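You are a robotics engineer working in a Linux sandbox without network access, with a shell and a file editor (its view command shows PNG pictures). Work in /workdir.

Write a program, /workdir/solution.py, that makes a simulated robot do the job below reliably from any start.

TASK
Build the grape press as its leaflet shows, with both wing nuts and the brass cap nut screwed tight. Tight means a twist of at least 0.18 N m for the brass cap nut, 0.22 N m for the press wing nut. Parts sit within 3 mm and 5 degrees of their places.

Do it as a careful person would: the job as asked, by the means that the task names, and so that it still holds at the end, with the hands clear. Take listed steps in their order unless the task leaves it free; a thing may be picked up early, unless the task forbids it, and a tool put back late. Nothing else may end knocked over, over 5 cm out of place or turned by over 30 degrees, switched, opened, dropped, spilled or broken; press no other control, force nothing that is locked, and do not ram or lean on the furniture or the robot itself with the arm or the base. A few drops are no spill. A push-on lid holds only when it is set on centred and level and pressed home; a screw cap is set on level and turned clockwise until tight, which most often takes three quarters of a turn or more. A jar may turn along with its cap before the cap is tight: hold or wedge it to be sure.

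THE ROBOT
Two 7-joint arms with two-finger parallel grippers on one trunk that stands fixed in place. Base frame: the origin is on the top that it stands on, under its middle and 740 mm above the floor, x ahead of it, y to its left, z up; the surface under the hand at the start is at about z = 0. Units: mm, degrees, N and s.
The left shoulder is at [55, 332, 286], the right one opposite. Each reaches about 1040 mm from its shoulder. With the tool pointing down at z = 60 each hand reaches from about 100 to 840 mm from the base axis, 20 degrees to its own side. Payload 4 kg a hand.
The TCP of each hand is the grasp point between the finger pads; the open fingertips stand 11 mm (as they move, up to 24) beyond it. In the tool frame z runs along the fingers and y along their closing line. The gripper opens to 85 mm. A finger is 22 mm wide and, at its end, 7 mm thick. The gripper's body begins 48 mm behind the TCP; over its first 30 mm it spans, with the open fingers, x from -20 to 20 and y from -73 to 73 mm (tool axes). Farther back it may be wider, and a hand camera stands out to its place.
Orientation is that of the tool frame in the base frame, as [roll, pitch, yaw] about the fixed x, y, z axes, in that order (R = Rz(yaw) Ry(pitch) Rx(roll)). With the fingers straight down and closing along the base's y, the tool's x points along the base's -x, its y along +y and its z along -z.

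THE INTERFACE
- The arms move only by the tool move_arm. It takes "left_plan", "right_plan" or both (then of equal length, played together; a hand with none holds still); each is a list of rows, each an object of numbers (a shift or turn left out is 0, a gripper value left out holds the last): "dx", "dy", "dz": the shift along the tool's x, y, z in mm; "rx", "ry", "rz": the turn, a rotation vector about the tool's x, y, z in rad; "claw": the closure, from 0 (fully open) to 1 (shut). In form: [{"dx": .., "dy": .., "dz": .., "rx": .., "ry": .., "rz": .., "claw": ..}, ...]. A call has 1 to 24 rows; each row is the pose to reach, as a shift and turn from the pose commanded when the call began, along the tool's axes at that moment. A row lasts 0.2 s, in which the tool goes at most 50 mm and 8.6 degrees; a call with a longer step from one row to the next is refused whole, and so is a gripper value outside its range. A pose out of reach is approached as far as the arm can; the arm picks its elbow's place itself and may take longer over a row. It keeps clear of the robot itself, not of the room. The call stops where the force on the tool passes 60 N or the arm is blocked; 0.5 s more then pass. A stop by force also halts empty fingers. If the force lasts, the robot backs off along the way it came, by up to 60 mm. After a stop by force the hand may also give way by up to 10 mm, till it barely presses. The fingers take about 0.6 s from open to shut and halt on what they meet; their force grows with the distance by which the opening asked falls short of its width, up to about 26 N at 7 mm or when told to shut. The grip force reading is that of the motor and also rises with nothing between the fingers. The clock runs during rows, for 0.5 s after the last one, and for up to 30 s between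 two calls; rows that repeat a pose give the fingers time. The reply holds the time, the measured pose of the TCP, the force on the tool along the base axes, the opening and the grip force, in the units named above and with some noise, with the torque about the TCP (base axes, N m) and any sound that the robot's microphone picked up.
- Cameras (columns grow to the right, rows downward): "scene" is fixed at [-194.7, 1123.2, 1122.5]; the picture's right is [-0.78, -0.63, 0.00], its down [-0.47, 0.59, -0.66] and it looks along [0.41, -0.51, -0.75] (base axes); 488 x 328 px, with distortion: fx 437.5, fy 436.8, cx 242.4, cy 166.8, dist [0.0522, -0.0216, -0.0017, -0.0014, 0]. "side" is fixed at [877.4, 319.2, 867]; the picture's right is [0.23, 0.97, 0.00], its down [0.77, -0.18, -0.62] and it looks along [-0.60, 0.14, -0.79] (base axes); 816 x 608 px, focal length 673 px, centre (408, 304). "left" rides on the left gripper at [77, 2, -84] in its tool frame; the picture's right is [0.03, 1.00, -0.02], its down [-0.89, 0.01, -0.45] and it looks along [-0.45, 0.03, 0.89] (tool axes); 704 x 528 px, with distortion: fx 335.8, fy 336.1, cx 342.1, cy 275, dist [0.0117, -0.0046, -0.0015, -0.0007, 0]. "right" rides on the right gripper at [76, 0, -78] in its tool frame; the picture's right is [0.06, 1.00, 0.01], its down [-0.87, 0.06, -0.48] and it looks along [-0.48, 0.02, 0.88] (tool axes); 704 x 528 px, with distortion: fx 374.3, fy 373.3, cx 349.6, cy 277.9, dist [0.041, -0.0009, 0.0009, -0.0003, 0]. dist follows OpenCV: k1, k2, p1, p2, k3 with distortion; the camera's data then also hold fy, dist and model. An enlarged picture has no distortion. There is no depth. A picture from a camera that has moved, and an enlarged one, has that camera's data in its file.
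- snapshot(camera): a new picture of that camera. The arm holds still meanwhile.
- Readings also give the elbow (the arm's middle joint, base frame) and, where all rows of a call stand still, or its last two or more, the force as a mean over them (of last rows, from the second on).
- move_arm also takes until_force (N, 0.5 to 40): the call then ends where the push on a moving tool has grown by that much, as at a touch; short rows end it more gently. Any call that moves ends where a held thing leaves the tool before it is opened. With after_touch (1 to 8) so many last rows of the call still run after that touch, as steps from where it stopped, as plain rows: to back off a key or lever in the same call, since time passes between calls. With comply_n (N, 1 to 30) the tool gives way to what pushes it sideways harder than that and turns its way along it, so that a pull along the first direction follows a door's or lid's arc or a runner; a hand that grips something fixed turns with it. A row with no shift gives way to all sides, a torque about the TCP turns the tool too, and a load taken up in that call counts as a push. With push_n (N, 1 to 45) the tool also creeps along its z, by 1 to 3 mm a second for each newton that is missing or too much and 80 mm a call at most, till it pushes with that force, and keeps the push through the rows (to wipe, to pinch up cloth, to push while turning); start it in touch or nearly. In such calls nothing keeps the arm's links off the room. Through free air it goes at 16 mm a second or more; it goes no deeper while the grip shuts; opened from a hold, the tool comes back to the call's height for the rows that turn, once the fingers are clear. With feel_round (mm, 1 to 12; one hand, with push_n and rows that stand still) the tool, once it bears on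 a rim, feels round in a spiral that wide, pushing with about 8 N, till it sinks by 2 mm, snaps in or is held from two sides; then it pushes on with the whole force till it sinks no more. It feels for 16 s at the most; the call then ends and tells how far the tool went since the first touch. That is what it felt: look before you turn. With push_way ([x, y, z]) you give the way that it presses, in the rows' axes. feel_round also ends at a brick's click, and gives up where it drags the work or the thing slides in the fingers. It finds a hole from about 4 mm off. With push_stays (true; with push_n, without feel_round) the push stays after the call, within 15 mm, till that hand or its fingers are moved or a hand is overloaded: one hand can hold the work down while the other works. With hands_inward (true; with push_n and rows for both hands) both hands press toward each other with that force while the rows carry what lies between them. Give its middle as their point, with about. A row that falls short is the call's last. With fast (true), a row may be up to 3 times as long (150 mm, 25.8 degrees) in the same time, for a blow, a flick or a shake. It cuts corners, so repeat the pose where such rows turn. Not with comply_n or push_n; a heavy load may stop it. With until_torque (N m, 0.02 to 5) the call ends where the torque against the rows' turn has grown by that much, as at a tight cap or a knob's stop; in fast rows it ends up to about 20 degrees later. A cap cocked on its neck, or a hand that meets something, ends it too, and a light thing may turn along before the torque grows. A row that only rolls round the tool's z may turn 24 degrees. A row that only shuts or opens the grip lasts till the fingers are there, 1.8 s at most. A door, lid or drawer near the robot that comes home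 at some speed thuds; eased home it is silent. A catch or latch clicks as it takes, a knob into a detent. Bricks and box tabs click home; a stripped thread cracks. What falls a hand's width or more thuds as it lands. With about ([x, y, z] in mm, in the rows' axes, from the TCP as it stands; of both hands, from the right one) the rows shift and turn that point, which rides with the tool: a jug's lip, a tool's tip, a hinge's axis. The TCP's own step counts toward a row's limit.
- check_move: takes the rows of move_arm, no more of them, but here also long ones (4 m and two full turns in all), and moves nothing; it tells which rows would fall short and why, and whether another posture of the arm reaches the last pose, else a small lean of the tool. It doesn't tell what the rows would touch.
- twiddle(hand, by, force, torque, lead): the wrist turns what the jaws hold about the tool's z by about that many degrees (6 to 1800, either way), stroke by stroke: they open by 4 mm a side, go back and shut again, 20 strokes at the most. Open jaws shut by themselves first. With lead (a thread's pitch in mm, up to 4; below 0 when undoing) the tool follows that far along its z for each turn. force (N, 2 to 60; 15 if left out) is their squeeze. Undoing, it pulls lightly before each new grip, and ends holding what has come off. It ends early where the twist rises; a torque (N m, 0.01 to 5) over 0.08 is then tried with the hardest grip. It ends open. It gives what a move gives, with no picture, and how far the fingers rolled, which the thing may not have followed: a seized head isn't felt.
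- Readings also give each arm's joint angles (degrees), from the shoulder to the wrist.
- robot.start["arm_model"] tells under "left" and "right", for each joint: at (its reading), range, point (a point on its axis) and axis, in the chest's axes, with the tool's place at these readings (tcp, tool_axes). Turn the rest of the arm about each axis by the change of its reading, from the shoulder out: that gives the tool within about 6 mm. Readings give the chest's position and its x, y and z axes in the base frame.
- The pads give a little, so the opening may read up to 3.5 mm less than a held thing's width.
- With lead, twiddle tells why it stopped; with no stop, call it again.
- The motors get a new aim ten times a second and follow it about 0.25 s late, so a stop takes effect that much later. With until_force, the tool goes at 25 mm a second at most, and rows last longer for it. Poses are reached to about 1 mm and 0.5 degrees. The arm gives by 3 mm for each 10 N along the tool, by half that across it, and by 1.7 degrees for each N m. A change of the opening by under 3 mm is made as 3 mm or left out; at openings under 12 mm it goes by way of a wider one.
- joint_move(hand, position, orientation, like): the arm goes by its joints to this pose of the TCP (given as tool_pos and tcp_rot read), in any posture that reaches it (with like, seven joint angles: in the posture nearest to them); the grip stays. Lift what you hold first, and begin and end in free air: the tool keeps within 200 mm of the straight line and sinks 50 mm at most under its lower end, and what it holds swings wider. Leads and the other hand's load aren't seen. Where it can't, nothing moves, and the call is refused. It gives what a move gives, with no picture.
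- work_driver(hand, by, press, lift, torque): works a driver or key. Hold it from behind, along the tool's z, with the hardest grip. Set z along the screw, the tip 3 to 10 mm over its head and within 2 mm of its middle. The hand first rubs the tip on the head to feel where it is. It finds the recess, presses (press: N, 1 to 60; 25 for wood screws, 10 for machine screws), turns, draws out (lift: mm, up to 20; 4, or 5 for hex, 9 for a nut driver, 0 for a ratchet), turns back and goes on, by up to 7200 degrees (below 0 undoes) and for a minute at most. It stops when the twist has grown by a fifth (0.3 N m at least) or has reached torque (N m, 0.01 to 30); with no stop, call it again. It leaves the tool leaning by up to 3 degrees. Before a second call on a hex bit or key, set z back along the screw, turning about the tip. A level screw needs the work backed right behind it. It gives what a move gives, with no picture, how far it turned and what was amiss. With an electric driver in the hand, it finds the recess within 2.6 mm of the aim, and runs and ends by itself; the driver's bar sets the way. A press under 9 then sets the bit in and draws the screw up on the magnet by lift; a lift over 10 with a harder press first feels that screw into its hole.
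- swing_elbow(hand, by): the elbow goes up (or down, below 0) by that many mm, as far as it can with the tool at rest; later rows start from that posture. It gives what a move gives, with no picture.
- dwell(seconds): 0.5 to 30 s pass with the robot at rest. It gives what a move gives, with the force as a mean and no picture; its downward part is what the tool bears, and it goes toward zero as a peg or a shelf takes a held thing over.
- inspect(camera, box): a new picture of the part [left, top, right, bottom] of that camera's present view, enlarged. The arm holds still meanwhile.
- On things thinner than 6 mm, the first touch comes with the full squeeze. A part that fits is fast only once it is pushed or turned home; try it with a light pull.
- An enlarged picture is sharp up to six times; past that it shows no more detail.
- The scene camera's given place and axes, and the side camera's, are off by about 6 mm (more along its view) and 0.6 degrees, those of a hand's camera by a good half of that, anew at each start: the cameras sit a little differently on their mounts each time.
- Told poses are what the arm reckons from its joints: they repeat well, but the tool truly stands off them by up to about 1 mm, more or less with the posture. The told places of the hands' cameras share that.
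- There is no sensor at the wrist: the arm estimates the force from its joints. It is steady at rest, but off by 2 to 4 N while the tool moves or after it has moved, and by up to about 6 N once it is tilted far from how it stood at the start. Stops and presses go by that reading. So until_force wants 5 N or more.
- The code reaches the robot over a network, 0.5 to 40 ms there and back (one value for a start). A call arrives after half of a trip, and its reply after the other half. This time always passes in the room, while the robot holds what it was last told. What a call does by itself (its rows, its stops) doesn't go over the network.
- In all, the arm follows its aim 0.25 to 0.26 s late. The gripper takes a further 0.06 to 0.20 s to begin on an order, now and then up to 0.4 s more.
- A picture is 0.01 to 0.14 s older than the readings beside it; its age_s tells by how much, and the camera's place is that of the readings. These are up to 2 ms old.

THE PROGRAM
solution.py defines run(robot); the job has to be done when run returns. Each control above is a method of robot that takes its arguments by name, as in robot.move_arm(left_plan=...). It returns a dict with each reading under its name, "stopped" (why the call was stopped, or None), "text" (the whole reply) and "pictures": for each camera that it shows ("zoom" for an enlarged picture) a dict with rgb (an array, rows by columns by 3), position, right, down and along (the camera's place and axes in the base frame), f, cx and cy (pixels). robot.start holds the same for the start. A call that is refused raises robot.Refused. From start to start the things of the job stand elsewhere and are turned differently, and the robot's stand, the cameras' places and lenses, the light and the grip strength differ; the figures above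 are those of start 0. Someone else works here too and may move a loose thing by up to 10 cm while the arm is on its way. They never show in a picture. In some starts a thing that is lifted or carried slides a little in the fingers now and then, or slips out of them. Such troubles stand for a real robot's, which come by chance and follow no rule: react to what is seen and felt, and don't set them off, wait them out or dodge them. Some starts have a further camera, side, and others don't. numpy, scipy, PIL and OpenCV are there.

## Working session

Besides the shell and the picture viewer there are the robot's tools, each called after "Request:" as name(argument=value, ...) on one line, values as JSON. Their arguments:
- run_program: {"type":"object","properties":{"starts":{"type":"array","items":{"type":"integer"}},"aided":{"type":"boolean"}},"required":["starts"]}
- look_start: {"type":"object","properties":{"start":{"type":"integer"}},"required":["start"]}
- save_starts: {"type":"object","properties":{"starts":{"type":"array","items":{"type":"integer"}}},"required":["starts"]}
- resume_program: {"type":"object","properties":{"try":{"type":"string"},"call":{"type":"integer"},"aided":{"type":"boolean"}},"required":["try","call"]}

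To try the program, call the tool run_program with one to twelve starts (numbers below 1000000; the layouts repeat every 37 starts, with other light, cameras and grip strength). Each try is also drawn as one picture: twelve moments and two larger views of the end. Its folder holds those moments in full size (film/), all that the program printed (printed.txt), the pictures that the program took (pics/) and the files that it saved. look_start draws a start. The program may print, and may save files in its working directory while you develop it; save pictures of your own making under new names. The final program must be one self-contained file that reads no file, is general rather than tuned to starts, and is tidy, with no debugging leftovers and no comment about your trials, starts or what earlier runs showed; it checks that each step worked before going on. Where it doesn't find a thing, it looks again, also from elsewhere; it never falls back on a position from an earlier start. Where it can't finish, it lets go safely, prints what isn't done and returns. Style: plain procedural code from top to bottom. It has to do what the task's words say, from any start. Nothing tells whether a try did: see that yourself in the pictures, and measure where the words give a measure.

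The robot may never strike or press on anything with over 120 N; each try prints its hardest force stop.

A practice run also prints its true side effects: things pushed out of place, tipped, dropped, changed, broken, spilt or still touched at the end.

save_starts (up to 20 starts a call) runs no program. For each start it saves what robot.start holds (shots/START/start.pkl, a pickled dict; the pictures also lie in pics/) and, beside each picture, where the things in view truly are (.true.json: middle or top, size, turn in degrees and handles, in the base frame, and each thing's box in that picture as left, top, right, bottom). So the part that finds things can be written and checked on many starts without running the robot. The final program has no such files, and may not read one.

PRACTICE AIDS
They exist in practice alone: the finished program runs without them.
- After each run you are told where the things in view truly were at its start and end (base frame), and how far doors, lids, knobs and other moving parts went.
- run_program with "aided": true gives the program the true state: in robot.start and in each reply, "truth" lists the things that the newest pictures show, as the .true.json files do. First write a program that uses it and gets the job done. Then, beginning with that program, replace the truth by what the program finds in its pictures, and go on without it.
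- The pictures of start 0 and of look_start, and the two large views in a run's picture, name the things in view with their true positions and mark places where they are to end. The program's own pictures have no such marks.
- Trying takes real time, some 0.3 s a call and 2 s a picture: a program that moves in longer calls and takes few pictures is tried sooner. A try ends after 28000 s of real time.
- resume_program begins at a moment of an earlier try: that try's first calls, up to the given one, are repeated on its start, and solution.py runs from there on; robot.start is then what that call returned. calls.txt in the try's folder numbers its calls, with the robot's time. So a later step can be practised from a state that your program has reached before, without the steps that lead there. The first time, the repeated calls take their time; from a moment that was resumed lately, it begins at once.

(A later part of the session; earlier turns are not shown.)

```bash
cd /workdir && cat src/a_geom.py src/b_shapes.py src/c_parts.py
```

```text
"""Builds the grape press: strainer, ten staves, hoop, crossbar, washers, wing nuts, handle, cap nut.

Things are found and measured by fitting edge models to the pictures of the hand cameras.
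Poses are 4 x 4 matrices in the base frame; lengths are in mm and angles in degrees.
"""
import functools
import itertools
from types import SimpleNamespace as Record

import cv2
import numpy as np
from numpy.linalg import inv, norm
from scipy import fft
from scipy.optimize import least_squares
from scipy.spatial import ConvexHull
from scipy.spatial.transform import Rotation


# ---------------------------------------------------------------- poses

def shift(x=0.0, y=0.0, z=0.0):
    pose = np.eye(4)
    pose[:3, 3] = x, y, z
    return pose


def turn(x=0.0, y=0.0, z=0.0):
    """The turn by a rotation vector."""
    pose = np.eye(4)
    pose[:3, :3] = cv2.Rodrigues(np.radians(np.array([x, y, z], float)))[0]
    return pose


def apply(pose, points):
    return np.asarray(points, float) @ pose[:3, :3].T + pose[:3, 3]


def turn_of(pose):
    return Rotation.from_matrix(pose[:3, :3]).as_rotvec(degrees=True)


def yaw_of(pose):
    return np.degrees(np.arctan2(pose[1, 0], pose[0, 0]))


def lean_of(pose):
    return np.degrees(np.arccos(np.clip(pose[2, 2], -1, 1)))


def wrap(angle, period=360):
    return (angle + period / 2) % period - period / 2


def swing(a, b):
    """The smallest turn that takes direction a to direction b, as a rotation vector."""
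    axis = np.cross(a, b)
    return axis / max(norm(axis), 1e-9) * np.degrees(np.arctan2(norm(axis), np.dot(a, b)))


def nudged(pose, step):
    """The pose, shifted and turned along its own axes."""
    return pose @ shift(*step[:3]) @ turn(*step[3:6])


# ---------------------------------------------------------------- shapes

def block(corners, pose=np.eye(4)):
    """A convex solid: its face planes and its edges."""
    corners = apply(pose, corners)
    hull = ConvexHull(corners)
    edges = []
    for face, others in enumerate(hull.neighbors):
        for other in others[others > face]:
            if hull.equations[face, :3] @ hull.equations[other, :3] < 0.99:
                edges.append(corners[np.intersect1d(hull.simplices[face], hull.simplices[other])])
    return Record(planes=np.unique(hull.equations.round(5), axis=0), edges=edges, profile=None)


def loft(*levels, pose=np.eye(4)):
    """A convex solid through the rectangles (x0, x1, y0, y1, z)."""
    return block([(x, y, z) for x0, x1, y0, y1, z in levels for x in (x0, x1) for y in (y0, y1)], pose)


def box(x0, x1, y0, y1, z0, z1, pose=np.eye(4)):
    return loft((x0, x1, y0, y1, z0), (x0, x1, y0, y1, z1), pose=pose)


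def lathe(*profile, x=0.0, y=0.0, smooth=()):
    """An upright solid of revolution through the points (radius, z); the smooth ones show no edge."""
    return Record(profile=np.array(profile, float), centre=np.array([x, y, 0.0]), smooth=smooth)


def shape(solids, spacing):
    """Solids with points along their edges, and the edges' directions there."""
    points, ways = [], []
    for solid in solids:
        if solid.profile is None:
            for a, b in solid.edges:
                count = int(norm(b - a) / spacing + 0.5)
                points += [a + (b - a) * (i + 0.5) / count for i in range(count)]
                ways += [(b - a) / norm(b - a)] * count
            continue
        for index, (radius, z) in enumerate(solid.profile):
            if radius > 0 and index not in solid.smooth:
                for a in np.linspace(0, 2 * np.pi, max(int(2 * np.pi * radius / spacing), min(int(5 * radius), 24)), False):
                    points.append(solid.centre + (radius * np.cos(a), radius * np.sin(a), z))
                    ways.append((-np.sin(a), np.cos(a), 0))
    points = np.array(points)
    return Record(solids=solids, spacing=spacing, points=points, ways=np.array(ways),
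                  footprint=ConvexHull(points[:, :2]).equations,
                  bounds=box(*np.array([points.min(0) - 1, points.max(0) + 1]).T.ravel()))


def outline(form, eye):
    """The edge points of a shape and the points on the contours of its round solids, seen from eye."""
    points, ways = [form.points], [form.ways]
    for solid in form.solids:
        if solid.profile is None:
            continue
        x, y, z = eye - solid.centre
        for (r0, z0), (r1, z1) in zip(solid.profile, solid.profile[1:]):
            count = int(abs(z1 - z0) / form.spacing + 0.5)
            cosine = (r0 + (r1 - r0) * (z - z0) / (z1 - z0)) / (np.hypot(x, y) + 1e-9) if count else 1
            if abs(cosine) < 1:
                for a in np.arctan2(y, x) + np.arccos(cosine) * np.array([-1, 1]):
                    low, high = (solid.centre + (r * np.cos(a), r * np.sin(a), h) for r, h in ((r0, z0), (r1, z1)))
                    points.append(low + np.outer((np.arange(count) + 0.5) / count, high - low))
                    ways.append(np.tile((high - low) / norm(high - low), (count, 1)))
    return np.vstack(points), np.vstack(ways)


def hides(solid, points, eye):
    """Which of the points lie behind the solid, seen from eye."""
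    ray = eye - points
    length = norm(ray, axis=1, keepdims=True)
    ray = ray / length
    with np.errstate(all="ignore"):
        if solid.profile is None:
            rate = ray @ solid.planes[:, :3].T + 1e-12
            meet = -(points @ solid.planes[:, :3].T + solid.planes[:, 3] + 0.05) / rate
            enter = np.where(rate < 0, meet, 0).max(1)
            return enter < np.where(rate > 0, meet, length).min(1)
        x, y, z = (points - solid.centre).T[:, :, None]
        u, v, w = ray.T[:, :, None]
        (r0, z0), (dr, dz) = solid.profile[:-1].T, np.diff(solid.profile, axis=0).T
        dz = np.where(dz == 0, 1e-3, dz)
        radius, growth = r0 + dr * (z - z0) / dz, dr * w / dz
        a, b, c = u * u + v * v - growth ** 2, x * u + y * v - radius * growth, x * x + y * y - radius ** 2
        hidden = np.zeros(len(points), bool)
        for sign in (-1, 1):
            meet = (-b + sign * np.sqrt(b * b - a * c)) / a
            share = (z + meet * w - z0) / dz
            hidden |= ((meet > 0.3) & (meet < length) & (share >= 0) & (share <= 1)).any(1)
        return hidden


def hidden_by(bodies, points, eye):
    """Which of the points lie behind one of the bodies, each a shape with its pose and size."""
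    hidden = np.zeros(len(points), bool)
    for form, placing in bodies:
        back = inv(placing)
        local, local_eye = apply(back, points), apply(back, eye)
        open_ = np.flatnonzero(~hidden & hides(form.bounds, local, local_eye))
        for solid in form.solids:
            if len(open_):
                behind = hides(solid, local[open_], local_eye)
                hidden[open_[behind]] = True
                open_ = open_[~behind]
    return hidden



# ---------------------------------------------------------------- the parts, at their nominal size

POST = 102
SLOT_RADIUS = 58.1
FLOOR = 30
STUD_PITCH = 1.5


def base_shape():
    solids = [lathe((0, 27), (87, 27), (87, 42), (84, 42), (84, FLOOR), (0, FLOOR))]
    for slot in range(10):
        at = turn(z=36 * slot)
        solids += [loft((63.5, 67.5, -20.6, 20.6, FLOOR), (63.5, 67.5, -20.6, 20.6, 47), (65.5, 67.5, -20.6, 20.6, 50), pose=at),
                   loft((49.8, 52.7, -11, 11, FLOOR), (49.8, 52.7, -11, 11, 47), (49.8, 50.7, -11, 11, 50), pose=at),
                   block([(x, side * y, z) for x, y in ((54.7, 2.56), (64.7, 5.7)) for side in (-1, 1) for z in (FLOOR, 50)],
                         at @ turn(z=18))]
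    for side in (-1, 1):
        solids += [lathe((8, 42), (8, 158.8), (6.8, 160), (4.8, 160), (4.8, 193.3), (4, 195), (0, 195), x=side * POST),
                   box(side * 86, side * 115, -13.5, 13.5, 25, 42)]
    return shape(solids, 4)


def rack_shape():
    solids = [box(-60, 60, -105, 105, 0, 9.5)]
    for row in range(-2, 3):
        solids += [box(-55, 55, side * 6, side * 12.6, 9.5, 31.5, shift(y=42 * row)) for side in (-1, 1)]
        solids += [box(x0, x1, -6, 6, 9.5, 31.5, shift(y=42 * row)) for x0, x1 in ((-55, -48.8), (-17.3, 17.3), (48.8, 55))]
    return shape(solids, 4)


def stave_solid(pose=np.eye(4)):
    return loft((-11.5, 11.5, -2.6, 2.6, 0), (-14, 14, -5, 5, 4.3), (-14, 14, -5, 5, 95.7), (-11.5, 11.5, -2.6, 2.6, 100), pose=pose)


def hoop_shape():
    return shape([lathe((69.5, 0), (68.2, 15), (53, 15), (53, 13), (65.2, 13), (68.5, 0)),
                  box(-13, 13, 58, 63, 15, 33), box(-13, 13, -63, -58, 15, 33)], 3)


def crossbar_shape():
    return shape([lathe((47, 0), (47, 4.5), (8, 14), (8, 41), (18, 41), (18, 65), (17, 66), (8, 66), (8, 78), (0, 78)),
                  box(-118, 118, -13, 13, 44, 60),
                  loft((-4.5, 4.5, -4.5, 4.5, 78), (-4.5, 4.5, -4.5, 4.5, 89.3), (-2.6, 2.6, -2.6, 2.6, 92)),
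                  lathe((2.8, 92), (2.8, 100), (2, 101), (0, 101)),
                  lathe((5.85, 60.1), (0, 60.1), x=POST), lathe((5.85, 60.1), (0, 60.1), x=-POST)], 3)


def handle_shape():
    solids = []
    for side in (-1, 1):
        solids += [box(side * 5.3, side * 44, -8.7, 8.7, 0, 14), box(-5.3, 5.3, side * 5.3, side * 8.7, 0, 14),
                   lathe((11, 0), (11, 13), (10, 13.9), (0, 13.9), x=side * 50)]
    return shape(solids, 2)


def ring(radius, height):
    return lathe((5.4, 0), (radius, 0), (radius, height), (6.2, height), (5.4, height - 0.8), (5.4, 0), smooth=(5,))


def wing_nut_shape():
    wing = (8.5, 1.8), (18, 4.6), (24, 14), (22, 22.6), (15.2, 22.6), (8.5, 10.5)
    return shape([ring(11, 11)] + [block([(side * x, y, z) for x, z in wing for y in (-1.9, 1.9)]) for side in (-1, 1)], 1.5)


RACK_SEATS = [shift(33 * side, 42 * row, 10) for row in range(-2, 3) for side in (-1, 1)]
SHAPES = {
    "base": base_shape(),
    "rack": rack_shape(),
    "full rack": shape(rack_shape().solids + [stave_solid(seat) for seat in RACK_SEATS], 4),
    "stave": shape([stave_solid()], 2),
    "strainer": shape([lathe((47, 0), (47, 3.5), (7, 3.5), (7, 22.8), (5.9, 24), (0, 24))], 3),
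    "hoop": hoop_shape(),
    "crossbar": crossbar_shape(),
    "washer": shape([ring(12.5, 8)], 1.5),
    "wing nut": wing_nut_shape(),
    "handle": handle_shape(),
    "cap nut": shape([lathe((13, 0), (13, 13), (10.4, 15.7), (5.9, 18.1), (0, 19), smooth=(2, 3))], 1.5),
}


def grip(centre, width, room, yaws=(0, 180)):
    """A place to take a part: its width there, how far below it the fingertips may go, and the tool's yaws."""
    return Record(centre=np.array(centre, float), width=width, room=room, yaws=yaws)


def kind(radius, period, cell, sure, grips=(), lead=0, lookalike=0):
    """period: the turn that leaves it unchanged; cell: the grid to seek it on; sure: the score of a true sighting;
    lead: how far it slides to its seat; lookalike: the turn that leaves it almost unchanged."""
    return Record(radius=radius, period=period, cell=cell, sure=sure, grips=grips, lead=lead, lookalike=lookalike)


ANY_YAW = range(0, 360, 20)
PARTS = {
    "base": kind(115, 180, 3, 0.25, lookalike=36),
    "full rack": kind(120, 180, 2.5, 0.25),
    "crossbar": kind(118, 180, 3, 0.3, [grip((0, 0, 56), 36, 14)], lead=35),
    "hoop": kind(70, 180, 2, 0.45, [grip((0, side * 60.5, 26), 5, 7) for side in (-1, 1)], lead=13, lookalike=12),
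    "strainer": kind(47, 0, 2, 0.45, [grip((0, 0, 15), 14, 9, ANY_YAW)], lead=20),
    "handle": kind(61, 180, 2, 0.3, [grip((0, 0, 9), 17.4, 6.5)], lead=23),
    "wing nut": kind(24, 180, 1.2, 0.25, [grip((0, 0, 7), 22, 4.5)], lead=11),
    "washer": kind(12.5, 0, 1.2, 0.4, [grip((0, 0, 6), 25, 4.2, ANY_YAW)], lead=19),
    "cap nut": kind(13, 0, 1.2, 0.4, [grip((0, 0, 8), 26, 5.5, ANY_YAW)], lead=9),
    "stave": kind(14, 180, 1.2, 0.22, [grip((0, 0, 86), 10, 14), grip((0, 0, 86), 28, 14, (90, 270))], lead=21),
}
```

```bash
cd /workdir && cat src/d_arms.py src/e_vision.py
```

```text
# ---------------------------------------------------------------- the arms

SIDE = {"left": 1, "right": -1}
SHOULDER = {hand: np.array([60, 330 * side, 285.7]) for hand, side in SIDE.items()}
UPPER_ARM, FOREARM, WRIST_TO_TCP = 420.8, 314.4, 309.5
DOWN = turn(x=180)
TRAVEL_HEIGHT = 360
WRIST_SOLIDS = [box(-40, 40, -40, 40, -350, -100), box(38, 103, -20, 20, -125, -76), box(-62, -34, -25, 25, -124, -84),
                box(0, 79, -47, 47, -170, -138)]
COLUMNS = shape([lathe((0, 0), *[(58, z) for z in range(0, 500, 15)], x=60, y=330 * side) for side in SIDE.values()]
                + [lathe((0, 0), *[(70 if z < 140 else 45, z) for z in range(0, 500, 15)])], 12)


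def fingertip(width):
    """How far the fingertips stand beyond the TCP at an opening."""
    return np.sqrt(57 ** 2 - (width / 2 - 6) ** 2) - 33


@functools.cache
def fingers(width):
    """The shape of the palm and the fingers in the tool frame."""
    y, tip = width / 2, fingertip(width)
    solids = [box(-20, 20, -45, 45, -102, -48)]
    for side in (turn(), turn(z=180)):
        solids += [box(-11, 11, y, y + 7.5, tip - 38, tip, side), box(-8, 8, y + 7, y + 14.5, tip - 40, tip - 6, side),
                   loft((-14, 14, y + 1, y + 17, tip - 38), (-14, 14, y, y + 32, tip - 47), (-20, 20, y, 74, -62),
                        (-20, 20, y, 70, -98), pose=side)]
    return shape(solids, 20)


def opening(job, hand):
    return job.reading[hand + "_grip_width"]


def tool_pose(job, hand):
    pose = shift(*job.reading[hand + "_tool_pos"])
    pose[:3, :3] = Rotation.from_euler("xyz", job.reading[hand + "_tcp_rot"], degrees=True).as_matrix()
    return pose


def posture(hand, pose):
    """The elbow's bend, the forearm's roll, the wrist's bend and the hand's roll at a tool pose."""
    x, y, z = apply(pose, (0, 0, -WRIST_TO_TCP)) - SHOULDER[hand]
    elbow = np.arccos(np.clip((x * x + y * y + z * z - UPPER_ARM ** 2 - FOREARM ** 2) / (2 * UPPER_ARM * FOREARM), -1, 1))
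    slope = np.arctan2(np.hypot(x, y), z) + np.arctan2(UPPER_ARM * np.sin(elbow), FOREARM + UPPER_ARM * np.cos(elbow))
    axes = turn(y=-np.degrees(slope)) @ turn(z=-np.degrees(np.arctan2(y, x))) @ pose
    return np.degrees([elbow, np.arctan2(axes[1, 2], axes[0, 2]), np.arccos(axes[2, 2]), np.arctan2(-axes[2, 1], axes[2, 0])])


def leeway(hand, pose):
    """The angle that is left to the nearest joint limit; it is negative out of reach."""
    elbow, forearm, wrist, roll = posture(hand, pose)
    return min(elbow - 14, 142 - elbow, 80 - abs(forearm), wrist - 14, 114 - wrist, 158 - abs(roll))


def to_polar(hand, pose, roll=None):
    """A tool pose as bearing and distance from the shoulder, height, two leans and twist."""
    x, y = pose[:2, 3] - SHOULDER[hand][:2]
    bearing = np.degrees(np.arctan2(y, x))
    axes = turn(z=-bearing) @ pose
    lean = swing((0, 0, -1), axes[:3, 2])
    roll = posture(hand, pose)[3] if roll is None else roll
    return np.array([bearing, np.hypot(x, y), pose[2, 3], *lean[:2], wrap(yaw_of(turn(*-lean) @ axes) + roll) - roll])


def from_polar(hand, polar):
    bearing, distance, height, lean_x, lean_y, twist = polar
    return shift(*SHOULDER[hand][:2]) @ turn(z=bearing) @ shift(distance, 0, height) @ turn(lean_x, lean_y) @ turn(z=twist) @ DOWN


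def raised(hand, polar, height):
    """The polar pose lifted to a height: upright at the top, within reach and clear of the robot."""
    if polar[2] >= height:
        return polar
    share = np.clip((height - 150) / (TRAVEL_HEIGHT - 150), 0, 1)
    x, y = from_polar(hand, polar)[:2, 3] - SHOULDER[hand][:2]
    if y * SIDE[hand] < -150:
        x += share * max(0, 130 - x)
    distance = np.hypot(x, y)
    polar = np.array([np.degrees(np.arctan2(y, x)), distance + share * max(0, 200 - distance), height,
                      *polar[3:5] * (1 - share), np.clip(polar[5], -155 - 25 * (1 - share), 155 + 25 * (1 - share))])
    while polar[1] > 400 and (np.array([-1, 0, 1, 0]) * posture(hand, from_polar(hand, polar)) > [-16, 0, 113, 0]).any():
        polar[1] -= 5
    return polar


def route(job, hand, goal):
    """Tool poses that lead up, across and down to the goal."""
    start = to_polar(hand, tool_pose(job, hand), job.reading[hand + "_joint angles"][6] * SIDE[hand])
    end = to_polar(hand, goal)
    heights = np.linspace(150, TRAVEL_HEIGHT, 5)
    up, down = ([polar] + [raised(hand, polar, height) for height in heights] for polar in (start, end))
    middle = (up[-1] + down[-1]) / 2
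    sweep = abs(up[-1][0] - down[-1][0])
    bulge = max(middle[1] * np.cos(np.radians(sweep / 2)), min(7 * sweep, 330)) - middle[1]
    across = [up[-1] + (down[-1] - up[-1]) * t + np.array([0, 4 * t * (1 - t) * bulge, 0, 0, 0, 0]) for t in np.linspace(0, 1, 13)]
    corners = up + across + down[::-1]
    return [from_polar(hand, a + (b - a) * t) for a, b in zip(corners, corners[1:]) for t in np.linspace(0, 1, 20)]


def line(start, goal):
    step = inv(start) @ goal
    return [nudged(start, np.r_[step[:3, 3], turn_of(step)] * t) for t in np.linspace(0, 1, 200)]


def paced(path, stride=40):
    """A finely spaced path thinned out to one pose for each row."""
    steps = [inv(a) @ b for a, b in zip(path, path[1:])]
    done = np.cumsum([0] + [max(norm(step[:3, 3]) / stride, norm(turn_of(step)) / 6.5) + 1e-6 for step in steps])
    marks = np.linspace(0, done[-1], int(done[-1]) + 2)[1:]
    return [path[round(index)] for index in np.interp(marks, done, range(len(path)))]


def rows_from(origin, poses):
    steps = [inv(origin) @ pose for pose in poses]
    return [dict(zip(("dx", "dy", "dz", "rx", "ry", "rz"), np.r_[step[:3, 3], np.radians(turn_of(step))].round(5).tolist()))
            for step in steps]


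def send(job, hand, rows, **options):
    """Plays the rows and tells whether they ran to their end."""
    job.reading = job.robot.move_arm(**{hand + "_plan": rows}, **options)
    return not job.reading["stopped"] and "out of reach" not in job.reading["text"]


def follow(job, hand, poses, **options):
    return all(send(job, hand, rows_from(tool_pose(job, hand), poses[first:first + 24]), **options)
               for first in range(0, len(poses), 24))


def travel(job, hand, goal):
    return follow(job, hand, paced(route(job, hand, goal)))


def move(job, hand, goal, stride=40, **options):
    return follow(job, hand, paced(line(tool_pose(job, hand), goal), stride), **options)


def set_opening(job, hand, width):
    send(job, hand, [{"claw": float(np.clip(1 - width / 85, 0, 1))}])


def park(job, hand):
    rest = from_polar(hand, (72 * SIDE[hand], 350, 400, 0, 0, 0))
    if norm((tool_pose(job, hand) - rest)[:3, 3]) > 30:
        travel(job, hand, rest)


def visit(job, hand, goal):
    """Takes one hand to the goal, with the other one out of its way."""
    park(job, "left" if hand == "right" else "right")
    job.hand = hand
    return travel(job, hand, goal)


# ---------------------------------------------------------------- pictures

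def camera_pose(shot):
    pose = shift(*shot["position"])
    pose[:3, :3] = Rotation.from_matrix(np.transpose([shot["right"], shot["down"], shot["along"]])).as_matrix()
    return pose


def project(picture, points):
    local = apply(inv(picture.pose), points)
    return picture.centre + picture.focal * local[..., :2] / np.maximum(local[..., 2:], 1)


def inside(picture, pixels, margin):
    return ((pixels > margin) & (pixels < np.array(picture.image.shape[1::-1]) - 1 - margin)).all(-1)


def plan_view(picture, image, corner, cell, counts):
    """An image of the picture's size laid onto the level plane through corner, and where it covers it."""
    lens = np.array([[picture.focal, 0, picture.centre[0]], [0, picture.focal, picture.centre[1]], [0, 0, 1]])
    mapping = lens @ (inv(picture.pose) @ shift(*corner))[:3, [0, 1, 3]] @ np.diag([cell, cell, 1])
    flags = cv2.INTER_LINEAR | cv2.WARP_INVERSE_MAP
    covered = cv2.warpPerspective(np.ones(image.shape[:2], np.uint8), mapping, counts, flags=flags)
    return (cv2.warpPerspective(image, mapping, counts, flags=flags, borderMode=cv2.BORDER_REPLICATE),
            cv2.erode(covered, np.ones((3, 3))))


def edge_field(image):
    """For each pixel, the squared colour gradient as a complex number with twice the gradient's angle."""
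    gradient = cv2.Sobel(image, -1, 1, 0, scale=1 / 8) + 1j * cv2.Sobel(image, -1, 0, 1, scale=1 / 8)
    return np.einsum("ijk,ijk->ij", gradient, gradient)


def sized(job, pose):
    return pose @ np.diag([job.size, job.size, job.size, 1])


def scan(job, picture, name, guess, reach, yaws, cell, count):
    """The poses at the height of the guess, and within reach of it, where the picture has most of a part's edges."""
    form = SHAPES[name]
    rest = sized(job, shift(*-guess[:3, 3]) @ guess)
    points, ways = apply(rest, form.points), form.ways @ guess[:3, :3].T
    eyes = [apply(turn(z=angle), (170, 0, 500)) for angle in range(10, 360, 60)]
    weights = sum(~hidden_by([(form, rest)], points, eye) for eye in eyes) * (abs(ways[:, 2]) < 0.35)
    radius = norm(points[:, :2], axis=1).max() + 2 * cell
    side = fft.next_fast_len(int(2 * (reach + radius) / cell) + 1)
    corner = guess[:3, 3] - (side // 2 * cell, side // 2 * cell, 0)
    image = cv2.GaussianBlur(picture.image, (0, 0), 0.5 * cell * picture.focal / norm((picture.pose - guess)[:3, 3]))
    levels, left = [], weights.copy()
    while len(levels) < 4 and left.sum() > 0.1 * weights.sum():
        near = abs(points[:, 2] - np.unique(points[:, 2].round())[:, None]) < 1.5 * cell
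        chosen = near[np.argmax(near @ left)] & (left > 0)
        view, covered = plan_view(picture, image, corner + (0, 0, points[chosen, 2].mean()), cell, (side, side))
        field = edge_field(view)
        strength = abs(field)
        field *= covered / (strength + cv2.blur(strength, (7, 7)) + 1e-4)
        levels.append((chosen, fft.fft2(field)))
        left[chosen] = 0
    best, best_yaw = np.zeros((2, side, side), np.float32)
    for yaw in yaws:
        spin = np.exp(1j * np.radians(yaw))
        total = 0
        for chosen, spectrum in levels:
            places = points[chosen] @ (1, 1j, 0) * spin / cell
            template = np.zeros((side, side), np.complex64)
            np.add.at(template, (places.imag.round().astype(int), places.real.round().astype(int)),
                      -weights[chosen] * (ways[chosen] @ (1, 1j, 0) * spin) ** 2)
            total = total + spectrum * fft.fft2(template).conj()
        match = fft.ifft2(total).real
        best_yaw[match > best] = yaw
        best = np.maximum(best, match)
    rows, columns = np.nonzero((best == cv2.dilate(best, np.ones((7, 7)))) & (best > 0))
    peaks = [(row, column) for row, column in zip(rows, columns) if max(abs(row - side // 2), abs(column - side // 2)) * cell <= reach]
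    return [shift(*corner + (column * cell, row * cell, 0)) @ turn(z=best_yaw[row, column]) @ shift(*-guess[:3, 3]) @ guess
            for row, column in sorted(peaks, key=lambda peak: -best[peak])[:count]]


def edges_across(picture, pixels, normals, reach):
    """The places and the weights of the picture's edges along each normal."""
    steps = np.arange(-reach - 1, reach + 2)
    spots = pixels[:, None] + steps[:, None] * normals[:, None]
    tangents = normals[:, None, ::-1] * (-1, 1)
    samples = sum(cv2.remap(picture.edges, np.float32(spots + along * tangents), None, cv2.INTER_LINEAR) for along in (-2, 0, 2)) / 3
    doubled = (normals @ (1, 1j))[:, None] ** 2
    across = np.maximum(samples[..., 0] * doubled.real + samples[..., 1] * doubled.imag, 0)
    before, here, after = np.sqrt([across[:, :-2], across[:, 1:-1], across[:, 2:]])
    peak = (here > before) & (here >= after)
    return (steps[1:-1] + peak * 0.5 * (before - after) / np.minimum(before - 2 * here + after, -1e-9),
            peak * (across / (samples[..., 2] + picture.grain))[:, 1:-1] ** 2)


def fit(job, picture, name, guess, spread, slack, screens=()):
    """Fits a part's edges to the picture's: its pose, how well its edges match and what share of them is in view.

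    spread: how far the pose may be from the guess along and about its axes; slack: how far the edges may be;
    screens: the bodies that may hide it."""
    form, eye = SHAPES[name], picture.pose[:3, 3]
    stiffness = np.diag(1 / np.square(np.maximum(spread, 1e-3)))
    pixels_per_mm = picture.focal / norm(eye - guess[:3, 3])
    finest = max(1.0, 0.25 * pixels_per_mm)
    pose, moved = guess, np.zeros(6)
    for stage, blur in enumerate([*np.geomspace(max(slack * pixels_per_mm, finest), finest, 6), finest]):
        placing = sized(job, pose)
        if stage in (0, 4):
            points, ways = outline(form, apply(inv(placing), eye))
            places = apply(placing, points)
            shown = ~hidden_by([(form, placing)], places, eye)
            seen = shown & inside(picture, project(picture, places), 4)
            seen[seen] = ~hidden_by([picture.fingers, *screens], places[seen], eye)
            points, ways = points[seen], ways[seen]
            if len(points) < 12:
                return Record(pose=guess, score=0.0, share=0.0)
        pixels = project(picture, apply(placing, points))
        tangents = (project(picture, apply(placing, points + ways / 10)) - pixels) * 10
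        lengths = norm(tangents, axis=1) + 1e-12
        normals = tangents[:, ::-1] * (-1, 1) / lengths[:, None]
        worth = np.minimum(lengths / pixels_per_mm, 1)
        offsets, weights = edges_across(picture, pixels, normals, int(3 * blur) + 1)
        slopes = np.transpose([((project(picture, apply(sized(job, nudged(pose, step)), points)) - pixels) * normals).sum(1)
                               for step in np.eye(6) / 100]) * 100
        step = np.zeros(6)
        for _ in range(5):
            pull = weights * np.exp(-0.5 * ((offsets - (slopes @ step)[:, None]) / blur) ** 2)
            trust = 0.3 * worth / (pull.sum(1) + 0.3) / blur ** 2
            step = np.linalg.solve(slopes.T @ (slopes * (trust * pull.sum(1))[:, None]) + stiffness,
                                   slopes.T @ (trust * (pull * offsets).sum(1)) - stiffness @ moved)
        pose, moved = nudged(pose, step), moved + step
    facing = worth * (0.05 + (np.array([(np.cos(a), np.sin(a)) for a in np.arange(8) * np.pi / 8]) @ normals.T) ** 4)
    return Record(pose=pose, score=(facing @ pull.max(1) / facing.sum(1)).min(), share=seen.sum() / shown.sum())


def locate(job, picture, name, guess, reach, turning, spread, count=3, screens=()):
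    """Sightings of a part that is shifted and turned from the guess by up to so much, the best first."""
    part = PARTS[name]
    cell = part.cell if reach > 40 else part.cell / 2
    pitch = np.degrees(2.5 * cell / part.radius)
    steps = int(min(turning, part.period / 2) / pitch + 0.5)
    poses = scan(job, picture, name, guess, reach, np.arange(-steps, steps + 1) * pitch, cell, count)
    sightings = [fit(job, picture, name, pose, spread, cell, screens) for pose in poses or [guess]]
    sightings.sort(key=lambda sighting: -sighting.score)
    if part.lookalike and turning > part.lookalike and sightings[0].score > part.sure / 2:
        turned = [fit(job, picture, name, sightings[0].pose @ turn(z=yaw), spread, cell, screens)
                  for yaw in range(0, part.period, part.lookalike)]
        sightings[0] = max(turned, key=lambda sighting: sighting.score)
    return sightings


def take_picture(job, hand, frame):
    shot = job.robot.inspect(camera=hand, box=[int(edge) for edge in frame])["pictures"]["zoom"]
    image = cv2.GaussianBlur(np.log(np.float32(shot["rgb"]) + 20), (0, 0), 0.8)
    field = edge_field(image)
    tool = camera_pose(shot) @ inv(job.cameras[hand].told)
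    return Record(tool=tool, pose=tool @ job.cameras[hand].mount, focal=shot["f"], centre=np.array([shot["cx"], shot["cy"]]),
                  image=image, edges=np.dstack([field.real, field.imag, abs(field)]), grain=4 * np.median(abs(field)) + 2e-5,
                  fingers=(fingers(round(opening(job, hand))), tool))


def seen_at(job, hand, tool, points):
    """Where points show in a hand camera's whole view, as shares of its width and height."""
    camera = job.cameras[hand]
    return project(Record(pose=tool @ camera.mount, focal=camera.focal, centre=camera.centre), points) / camera.frame


def look(job, hand, point, radius):
    """An enlarged picture of what lies within a radius of a point."""
    camera, tool = job.cameras[hand], tool_pose(job, hand)
    depth = apply(inv(tool @ camera.mount), point)[2]
    half = np.clip(camera.focal * radius / max(depth, 1) / camera.frame[1], 1 / 12, 1 / 2)
    middle = np.clip(seen_at(job, hand, tool, point), half, 1 - half)
    return take_picture(job, hand, np.r_[(middle - half) * camera.frame, (middle + half) * camera.frame])
```

```bash
cd /workdir && cat src/f_survey.py src/g_plan.py
```

```text
# ---------------------------------------------------------------- finding things

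class Stuck(Exception):
    """The job can't go on."""


LOOSE_PARTS = {"full rack": 1, "crossbar": 1, "hoop": 1, "strainer": 1, "handle": 1, "wing nut": 2, "washer": 2, "cap nut": 1}
ON_TABLE = (5, 5, 0.7, 0.1, 0.1, 10)
IN_RACK = (3, 3, 0.7, 1.5, 1.5, 8)
MAP_CELL, MAP_SIDE = 3, 400


def placed_on(job, pose, seat):
    """The pose of a seat that is given at nominal size in the frame of another pose."""
    return sized(job, pose) @ seat @ inv(sized(job, np.eye(4)))


def bodies(job, but=()):
    return [(SHAPES[thing.name], sized(job, thing.pose)) for thing in job.things if not any(thing is other for other in but)]


def apart(a, b):
    return norm(a[:2, 3] - b[:2, 3])


def off_robot(hand, tool):
    """Whether a pose high over the table keeps the hand and the wrist well away from the robot's columns."""
    return all(norm(point[:2] - SHOULDER[hand][:2]) > 190 and (point[0] > 200 or point[1] * SIDE[hand] > 450 and point[0] > -100)
               for point in apply(tool, [(0, 0, 0), (0, 0, -WRIST_TO_TCP)]))


def spots_round(centre, radius, spacing):
    steps = np.arange(-radius, radius + 1, spacing)
    return np.array([centre + (x, y, 0) for x in steps for y in steps if np.hypot(x, y) <= radius and centre[0] + x > -110])


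def sweep(job, centre, radius):
    """Yields pictures, from places not used before, that together show the table round a point."""
    spots = spots_round(centre, radius, radius / 10)
    views = []
    for view in itertools.product(SIDE, range(-75, 111, 15), (300, 420, 540), range(-150, 151, 60)):
        hand, bearing, distance, twist = view
        tool = from_polar(hand, (bearing * SIDE[hand], distance, 400, 0, 0, twist))
        if off_robot(hand, tool) and view not in job.views_used[-30:]:
            views.append((view, tool, (abs(seen_at(job, hand, tool, spots) - (0.5, 0.31)) < (0.42, 0.23)).all(1)))
    wanted = 2 - norm(spots - centre, axis=1) / radius
    while True:
        view, tool, shown = max(views, key=lambda entry: wanted @ entry[2] * (1 if entry[0][0] == job.hand else 0.6))
        if wanted @ shown < 4:
            return
        wanted[shown] = 0
        job.views_used.append(view)
        visit(job, view[0], tool)
        width, height = job.cameras[view[0]].frame
        for left in (0, 0.375 * width):
            yield take_picture(job, view[0], (left, 0, left + 0.625 * width, 0.625 * height))


def aim_of(picture, height):
    """The pose on a level plane that the middle of a picture shows."""
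    ray = picture.pose[:3, :3] @ (*(np.array(picture.image.shape[1::-1]) / 2 - picture.centre) / picture.focal, 1)
    return shift(*picture.pose[:3, 3] + ray * (height - picture.pose[2, 3]) / ray[2])


def views_of(job, hands, point, count):
    """Hands and tool poses that show a point: the steepest view first, then each as unlike the others as can be."""
    options = []
    leans = [np.eye(4)] + [turn(22 * np.cos(a), 22 * np.sin(a)) for a in np.arange(8) * np.pi / 4]
    for hand, lean, yaw, aside in itertools.product(hands, leans, range(0, 360, 40), (-0.45, 0, 0.45)):
        mount = job.cameras[hand].mount
        for depth in range(330, 750, 50):
            tool = shift(*point) @ lean @ turn(z=yaw) @ DOWN @ shift(*-apply(mount, depth * np.array([aside, -0.3, 1])))
            if tool[2, 3] > TRAVEL_HEIGHT and leeway(hand, tool) > 3 and off_robot(hand, tool):
                eye = (tool @ mount)[:3, 3] - point
                options.append(Record(view=(hand, tool), effort=norm(eye[:2]) + depth + 600 + 150 * (hand != job.hand),
                                      traits=np.r_[tool[:2, 0], 3 * tool[:2, 2], eye[:2] / 250, 2 * aside]))
                break
    chosen = sorted(options, key=lambda option: option.effort)[:1]
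    while 0 < len(chosen) < min(count, len(options)):
        chosen.append(max(options, key=lambda option: min(norm(option.traits - other.traits) for other in chosen) / option.effort))
    return [option.view for option in chosen]


def find_base(job):
    """Finds the press's base roughly, starting where the scene camera points."""
    scene = camera_pose(job.robot.start["pictures"]["scene"])
    centre = scene[:3, 3] - scene[:3, 2] * scene[2, 3] / scene[2, 2]
    centre[:2] = np.clip(centre[:2], (200, -500), (450, 500))
    for picture in itertools.chain.from_iterable(sweep(job, centre, radius) for radius in (300, 400, 800)):
        for job.size in (0.95, 1.03):
            best = locate(job, picture, "base", aim_of(picture, 0), 330, 180, (20, 20, 25, 0.4, 0.4, 5), 2)[0]
            if best.score > PARTS["base"].sure and best.share > 0.6:
                eye = picture.pose[:3, 3]
                stretch = eye[2] / (eye[2] - best.pose[2, 3])
                job.size *= stretch
                job.base.pose = shift(*eye + (best.pose[:3, 3] - eye) * stretch) @ turn(z=yaw_of(best.pose))
                return
    raise Stuck("the base was not found")


def calibrate(job):
    """Looks at the base from many sides to learn its pose, the kit's size and how the hand cameras truly sit."""
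    middle = apply(job.base.pose, (0, 0, 75))
    sightings = []
    for hand in sorted(SIDE, key=lambda hand: hand != job.hand):
        for _, tool in sorted(views_of(job, [hand], middle, 7), key=lambda view: posture(*view)[3]):
            visit(job, hand, tool)
            picture = look(job, hand, middle, 150)
            best = locate(job, picture, "base", job.base.pose, 30, 3, (15, 15, 15, 0.7, 0.7, 3), 2)[0]
            if best.score > PARTS["base"].sure:
                sightings.append((hand, picture.tool, inv(picture.pose) @ best.pose))
    if len(sightings) < 5:
        return False

    def unpack(values):
        mounts = {hand: nudged(job.cameras[hand].told, step) for hand, step in zip(SIDE, values[5:].reshape(2, 6))}
        return job.base.pose @ shift(*values[:3]) @ turn(z=values[3]), 1 + values[4] / 100, mounts

    def misfits(values):
        base, stretch, mounts = unpack(values)
        errors = [inv(tool) @ base @ inv(shift(*seen[:3, 3] * (stretch - 1)) @ seen) @ inv(mounts[hand]) for hand, tool, seen in sightings]
        return np.concatenate([np.r_[error[:3, 3] / 0.5, turn_of(error) / 0.07] for error in errors]
                              + [values[5:] / np.tile(np.repeat((4, 0.4), 3), 2)])

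    solution = least_squares(misfits, np.zeros(17), loss="soft_l1")
    job.base.pose, stretch, mounts = unpack(solution.x)
    job.size *= stretch
    for hand in SIDE:
        job.cameras[hand].mount = mounts[hand]
    return np.median(abs(solution.fun)) < 2


def add_to_map(job, layers, picture):
    """Adds up, seen from above: the number of views, the rise from table to paper colour, and the sharp edges."""
    corner, counts = job.base.pose[:3, 3] - np.array([1, 1, 0]) * MAP_SIDE * MAP_CELL / 2, (MAP_SIDE, MAP_SIDE)
    pale, covered = plan_view(picture, cv2.medianBlur(picture.image @ np.float32([-1, 0, 2]), 5), corner, MAP_CELL, counts)
    pale = cv2.morphologyEx(pale, cv2.MORPH_CLOSE, np.ones((5, 5)))
    rise = cv2.Sobel(pale, -1, 1, 0) + 1j * cv2.Sobel(pale, -1, 0, 1)
    sharp = abs(edge_field(cv2.morphologyEx(picture.image, cv2.MORPH_CLOSE, np.ones((9, 9))))) > 0.005
    sharp = plan_view(picture, cv2.dilate(np.uint8(sharp), np.ones((15, 15))), corner + (0, 0, 20), MAP_CELL, counts)[0]
    layers += covered * np.array([covered, rise / (abs(rise) + 2), sharp])


def read_map(job, layers):
    """Finds the leaflet by its lower edge, which faces the base, and the patches where other things lie."""
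    views, half = layers[0].real, MAP_SIDE // 2
    across, along = np.meshgrid(*[(np.arange(MAP_SIDE) - half) * MAP_CELL] * 2)
    edges = []
    for yaw in range(0, 360, 2):
        rise = (layers[1] * np.exp(-1j * np.radians(yaw))).real / (views + 0.5)
        rise = cv2.warpAffine(rise, cv2.getRotationMatrix2D((half, half), yaw, 1), rise.shape)
        rise = cv2.blur(rise, (3, 400 // MAP_CELL)) * (across > 130) * (np.hypot(across, along) < 450)
        edges.append((rise.max(), yaw, across.flat[rise.argmax()], along.flat[rise.argmax()]))
    _, yaw, x, y = max(edges)
    job.leaflet = shift(*job.base.pose[:3, 3]) @ turn(z=yaw) @ shift(x, y)
    busy = cv2.morphologyEx(np.uint8(layers[2].real > 0.55 * views), cv2.MORPH_CLOSE, np.ones((5, 5)))
    busy = cv2.morphologyEx(busy, cv2.MORPH_OPEN, cv2.getStructuringElement(cv2.MORPH_ELLIPSE, (21, 21)))[::3, ::3] > 0
    job.clutter = job.base.pose[:3, 3] + np.dstack([across, along, 0 * along])[::3, ::3][busy]


def is_on(job, thing, pose, margin):
    """Whether a pose lies within a margin of a thing's footprint."""
    return (SHAPES[thing.name].footprint @ (*apply(inv(sized(job, thing.pose)), pose[:3, 3])[:2], 1)).max() < margin


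def is_taken(job, pose, things):
    """Whether a sighting falls on the leaflet, the robot or one of these things."""
    x, y, _ = apply(inv(job.leaflet), pose[:3, 3])
    return (0 < x < 400 and abs(y) < 190 or norm(COLUMNS.points[:, :2] - pose[:2, 3], axis=1).min() < 5
            or any(is_on(job, thing, pose, 8) for thing in things))


def sightings_in(job, picture, name):
    part = PARTS[name]
    found = locate(job, picture, name, aim_of(picture, job.base.pose[2, 3]), 330, 180, ON_TABLE, 6 if part.radius < 65 else 2)
    return [sighting for sighting in found if sighting.score > part.sure and sighting.share > (0.95 if part.radius < 65 else 0.6)]


def survey(job):
    """Finds all the loose parts, and what else stands round the base."""
    layers = np.zeros((3, MAP_SIDE, MAP_SIDE), complex)
    sightings = {name: [] for name in LOOSE_PARTS}
    for radius in (480, 480, 560, 700):
        for picture in sweep(job, job.base.pose[:3, 3], radius):
            add_to_map(job, layers, picture)
            for name in LOOSE_PARTS:
                sightings[name] += sightings_in(job, picture, name)
        read_map(job, layers)
        job.things, missing = [job.base], []
        for name, count in LOOSE_PARTS.items():
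            for sighting in sorted(sightings[name], key=lambda sighting: -sighting.score * sighting.share ** 0.3):
                if count and not is_taken(job, sighting.pose, job.things) and apart(sighting.pose, job.base.pose) < radius + 60:
                    job.things.append(Record(name=name, pose=sighting.pose, seat=None))
                    count -= 1
            missing += [name] * count
        if not missing:
            break
    else:
        raise Stuck("not found: " + ", ".join(missing))
    for thing in job.things:
        if PARTS[thing.name].radius > 40:
            job.clutter = job.clutter[norm(job.clutter - thing.pose[:3, 3], axis=1) > PARTS[thing.name].radius + 25]


def find_staves(job):
    """Finds the rack and each stave on it. Wood on wood shows poorly, so several views have to agree."""
    rack = next(thing for thing in job.things if thing.name == "full rack")
    rack.name, best_score, pictures, guesses = "rack", 0, [], []
    for hand, tool in views_of(job, SIDE, apply(rack.pose, (0, 0, 70)), 6):
        visit(job, hand, tool)
        picture = look(job, hand, apply(rack.pose, (0, 0, 70)), 135)
        pictures.append(picture)
        best = locate(job, picture, "full rack", rack.pose, 100, 180, ON_TABLE)[0]
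        if best.score > best_score:
            rack.pose, best_score = best.pose, best.score
        screens = bodies(job)
        found = [fit(job, picture, "stave", placed_on(job, rack.pose, seat), IN_RACK, 1.5, screens) for seat in RACK_SEATS]
        found += locate(job, picture, "stave", placed_on(job, rack.pose, shift(z=10)), 125, 12, IN_RACK, 25, screens)
        guesses += [sighting.pose for sighting in found if sighting.score > 0.2 and is_on(job, rack, sighting.pose, 3)]
        if len(pictures) < 3:
            continue
        scores = [np.mean([fit(job, view, "stave", guess, (0.7, 0.7, 0.5, 0.3, 0.3, 2), 1, screens).score for view in pictures])
                  for guess in guesses]
        staves = []
        for index in np.argsort(scores)[::-1]:
            if scores[index] > PARTS["stave"].sure and not any(is_on(job, stave, guesses[index], 6) for stave in staves):
                staves.append(Record(name="stave", pose=guesses[index], seat=None, score=scores[index]))
        if len(staves) >= 10:
            print(np.round([stave.score for stave in staves], 2))
            job.things += staves[:10]
            return
    raise Stuck("not all staves were found")


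# ---------------------------------------------------------------- choosing grips

HOVER = 85
UNFIT = 1000


@functools.cache
def cloud(name):
    """Points all over a part, for keeping clear of it."""
    points = np.vstack([outline(SHAPES[name], np.array(eye))[0] for eye in ((1e4, 0, 0), (0, 1e4, 0))])
    return points[np.unique((points / 4).round(), axis=0, return_index=True)[1]]


def obstacles(job, but=None):
    leaflet = [(0.55 * z - 5, y, z) for z in range(0, 310, 12) for y in range(-228, 229, 12)]
    return np.vstack([COLUMNS.points, apply(job.leaflet, leaflet)]
                     + [apply(sized(job, thing.pose), cloud(thing.name)) for thing in job.things if thing is not but])


def clearance(tool, width, points):
    """The distance from the gripper to the nearest of the points that stand higher than its fingertips."""
    lowest = apply(tool, [(x, 0, fingertip(width)) for x in (-11, 11)])[:, 2].min()
    local = apply(inv(tool), points[points[:, 2] > lowest])
    local = local[(abs(local[:, :2]) < (125, 95)).all(1)]
    return min((local @ solid.planes[:, :3].T + solid.planes[:, 3]).max(1).min(initial=20) for solid in fingers(width).solids + WRIST_SOLIDS)


def awkwardness(job, hand, tool, width, points, rise):
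    """The cost of working at a tool pose, from which the hand must be able to back off and to rise."""
    lean = lean_of(tool @ DOWN)
    if lean > 52:
        return UNFIT
    poses = [tool, tool @ shift(z=-HOVER), shift(z=rise) @ tool]
    slack = min(leeway(hand, pose) for pose in poses)
    if slack < 0:
        return UNFIT
    gap = min(clearance(pose, width, points) for pose in poses + [tool @ shift(z=-HOVER / 2)])
    if gap < 1:
        return UNFIT
    clutter = np.vstack([job.clutter + (0, 0, z) for z in (20, 45)])
    failures = sum(other == hand and norm((pose - tool)[:3] / (0.4, 0.4, 0.2, 30)) < 1.5 for other, pose in job.failed)
    return ((lean / 15) ** 2 + (max(0, 15 - slack) / 10) ** 2 + 20 / gap - 1 + (20 - clearance(tool, width, clutter)) / 15
            + 8 * failures)


def grasps(job, name):
    """All the ways to hold a part: the tool's pose in the part's frame, and the width between the fingers."""
    for place in PARTS[name].grips:
        width = place.width * job.size
        for yaw, tilt in itertools.product(place.yaws, (0, -10, 10, -20, 20, -32, 32, -45, 45)):
            inset = min(place.room * job.size / (np.cos(np.radians(tilt)) + abs(np.sin(np.radians(tilt)))), 13)
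            corner = max(0, 11 - inset) * np.clip(tilt / 25, -1, 1)
            yield Record(width=width, open=round(width + 14), tool=shift(*place.centre * job.size) @ turn(z=yaw) @ turn(y=tilt) @ DOWN
                         @ shift(-corner, 0, inset - fingertip(width)))


def best_plan(job, part, goals, screwed=False):
    """The least awkward hand and grasp that take a part to one of the goals."""
    points = obstacles(job, but=part)
    costs = {}

    def cost_at(hand, tool, width, rise):
        key = hand, width, (tool.round(2) + 0).tobytes()
        if key not in costs:
            costs[key] = awkwardness(job, hand, tool, width, points[norm(points[:, :2] - tool[:2, 3], axis=1) < 130 + points[:, 2]], rise)
        return costs[key]

    turns = [turn(z=yaw) for yaw in (range(0, 360, 180) if PARTS[part.name].period and part.name != "wing nut" else ANY_YAW)]
    best = Record(cost=UNFIT, part=part)
    for hand, grasp in itertools.product(SIDE, list(grasps(job, part.name))):
        if screwed and lean_of(grasp.tool @ DOWN) > 1 or (lean_of(grasp.tool @ DOWN) / 15) ** 2 > best.cost:
            continue
        taking = cost_at(hand, part.pose @ grasp.tool, grasp.open, 40) + 0.3 * (hand != job.hand)
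        for goal, spin in itertools.product(goals, turns):
            if taking < best.cost:
                cost = taking + max(cost_at(hand, goal @ spin @ turn(z=-angle) @ grasp.tool, grasp.open, PARTS[part.name].lead + 25)
                                    for angle in range(0, 211 if screwed else 1, 42))
                if cost < best.cost:
                    best = Record(cost=cost, part=part, hand=hand, grasp=grasp, goal=goal @ spin)
    return best


def free_places(job, part, goal):
    """Places to set a part down between the hand that is nearest to it and the hand that is nearest to its goal."""
    if part.name == "stave":
        rack = next(thing for thing in job.things if thing.name == "rack")
        seats = [placed_on(job, rack.pose, seat) for seat in RACK_SEATS]
        return [seat for seat in seats if all(apart(seat, thing.pose) > 30 for thing in job.things if thing.name == "stave")]
    points = np.vstack([obstacles(job, but=part), job.clutter])
    among = ConvexHull([thing.pose[:2, 3] for thing in job.things] + [job.leaflet[:2, 3]] + [SHOULDER[hand][:2] for hand in SIDE]).equations
    shoulders = [min(SHOULDER.values(), key=lambda shoulder: norm(shoulder[:2] - pose[:2, 3])) for pose in (part.pose, goal)]

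    def cost(spot):
        room = norm(points[:, :2] - spot[:2], axis=1).min() - PARTS[part.name].radius
        stretch = max(abs(norm(shoulder[:2] - spot[:2]) - 480) for shoulder in shoulders)
        return UNFIT if room < 15 or (among @ (*spot[:2], 1)).max() > 0 else (stretch / 130) ** 4 + 60 / room

    spots = sorted(spots_round(job.base.pose[:3, 3], 500, 25), key=cost)[:4]
    yaws = range(0, 180, 45) if PARTS[part.name].period else [0]
    return [shift(*spot) @ turn(z=yaw) for spot in spots if cost(spot) < UNFIT for yaw in yaws]
```

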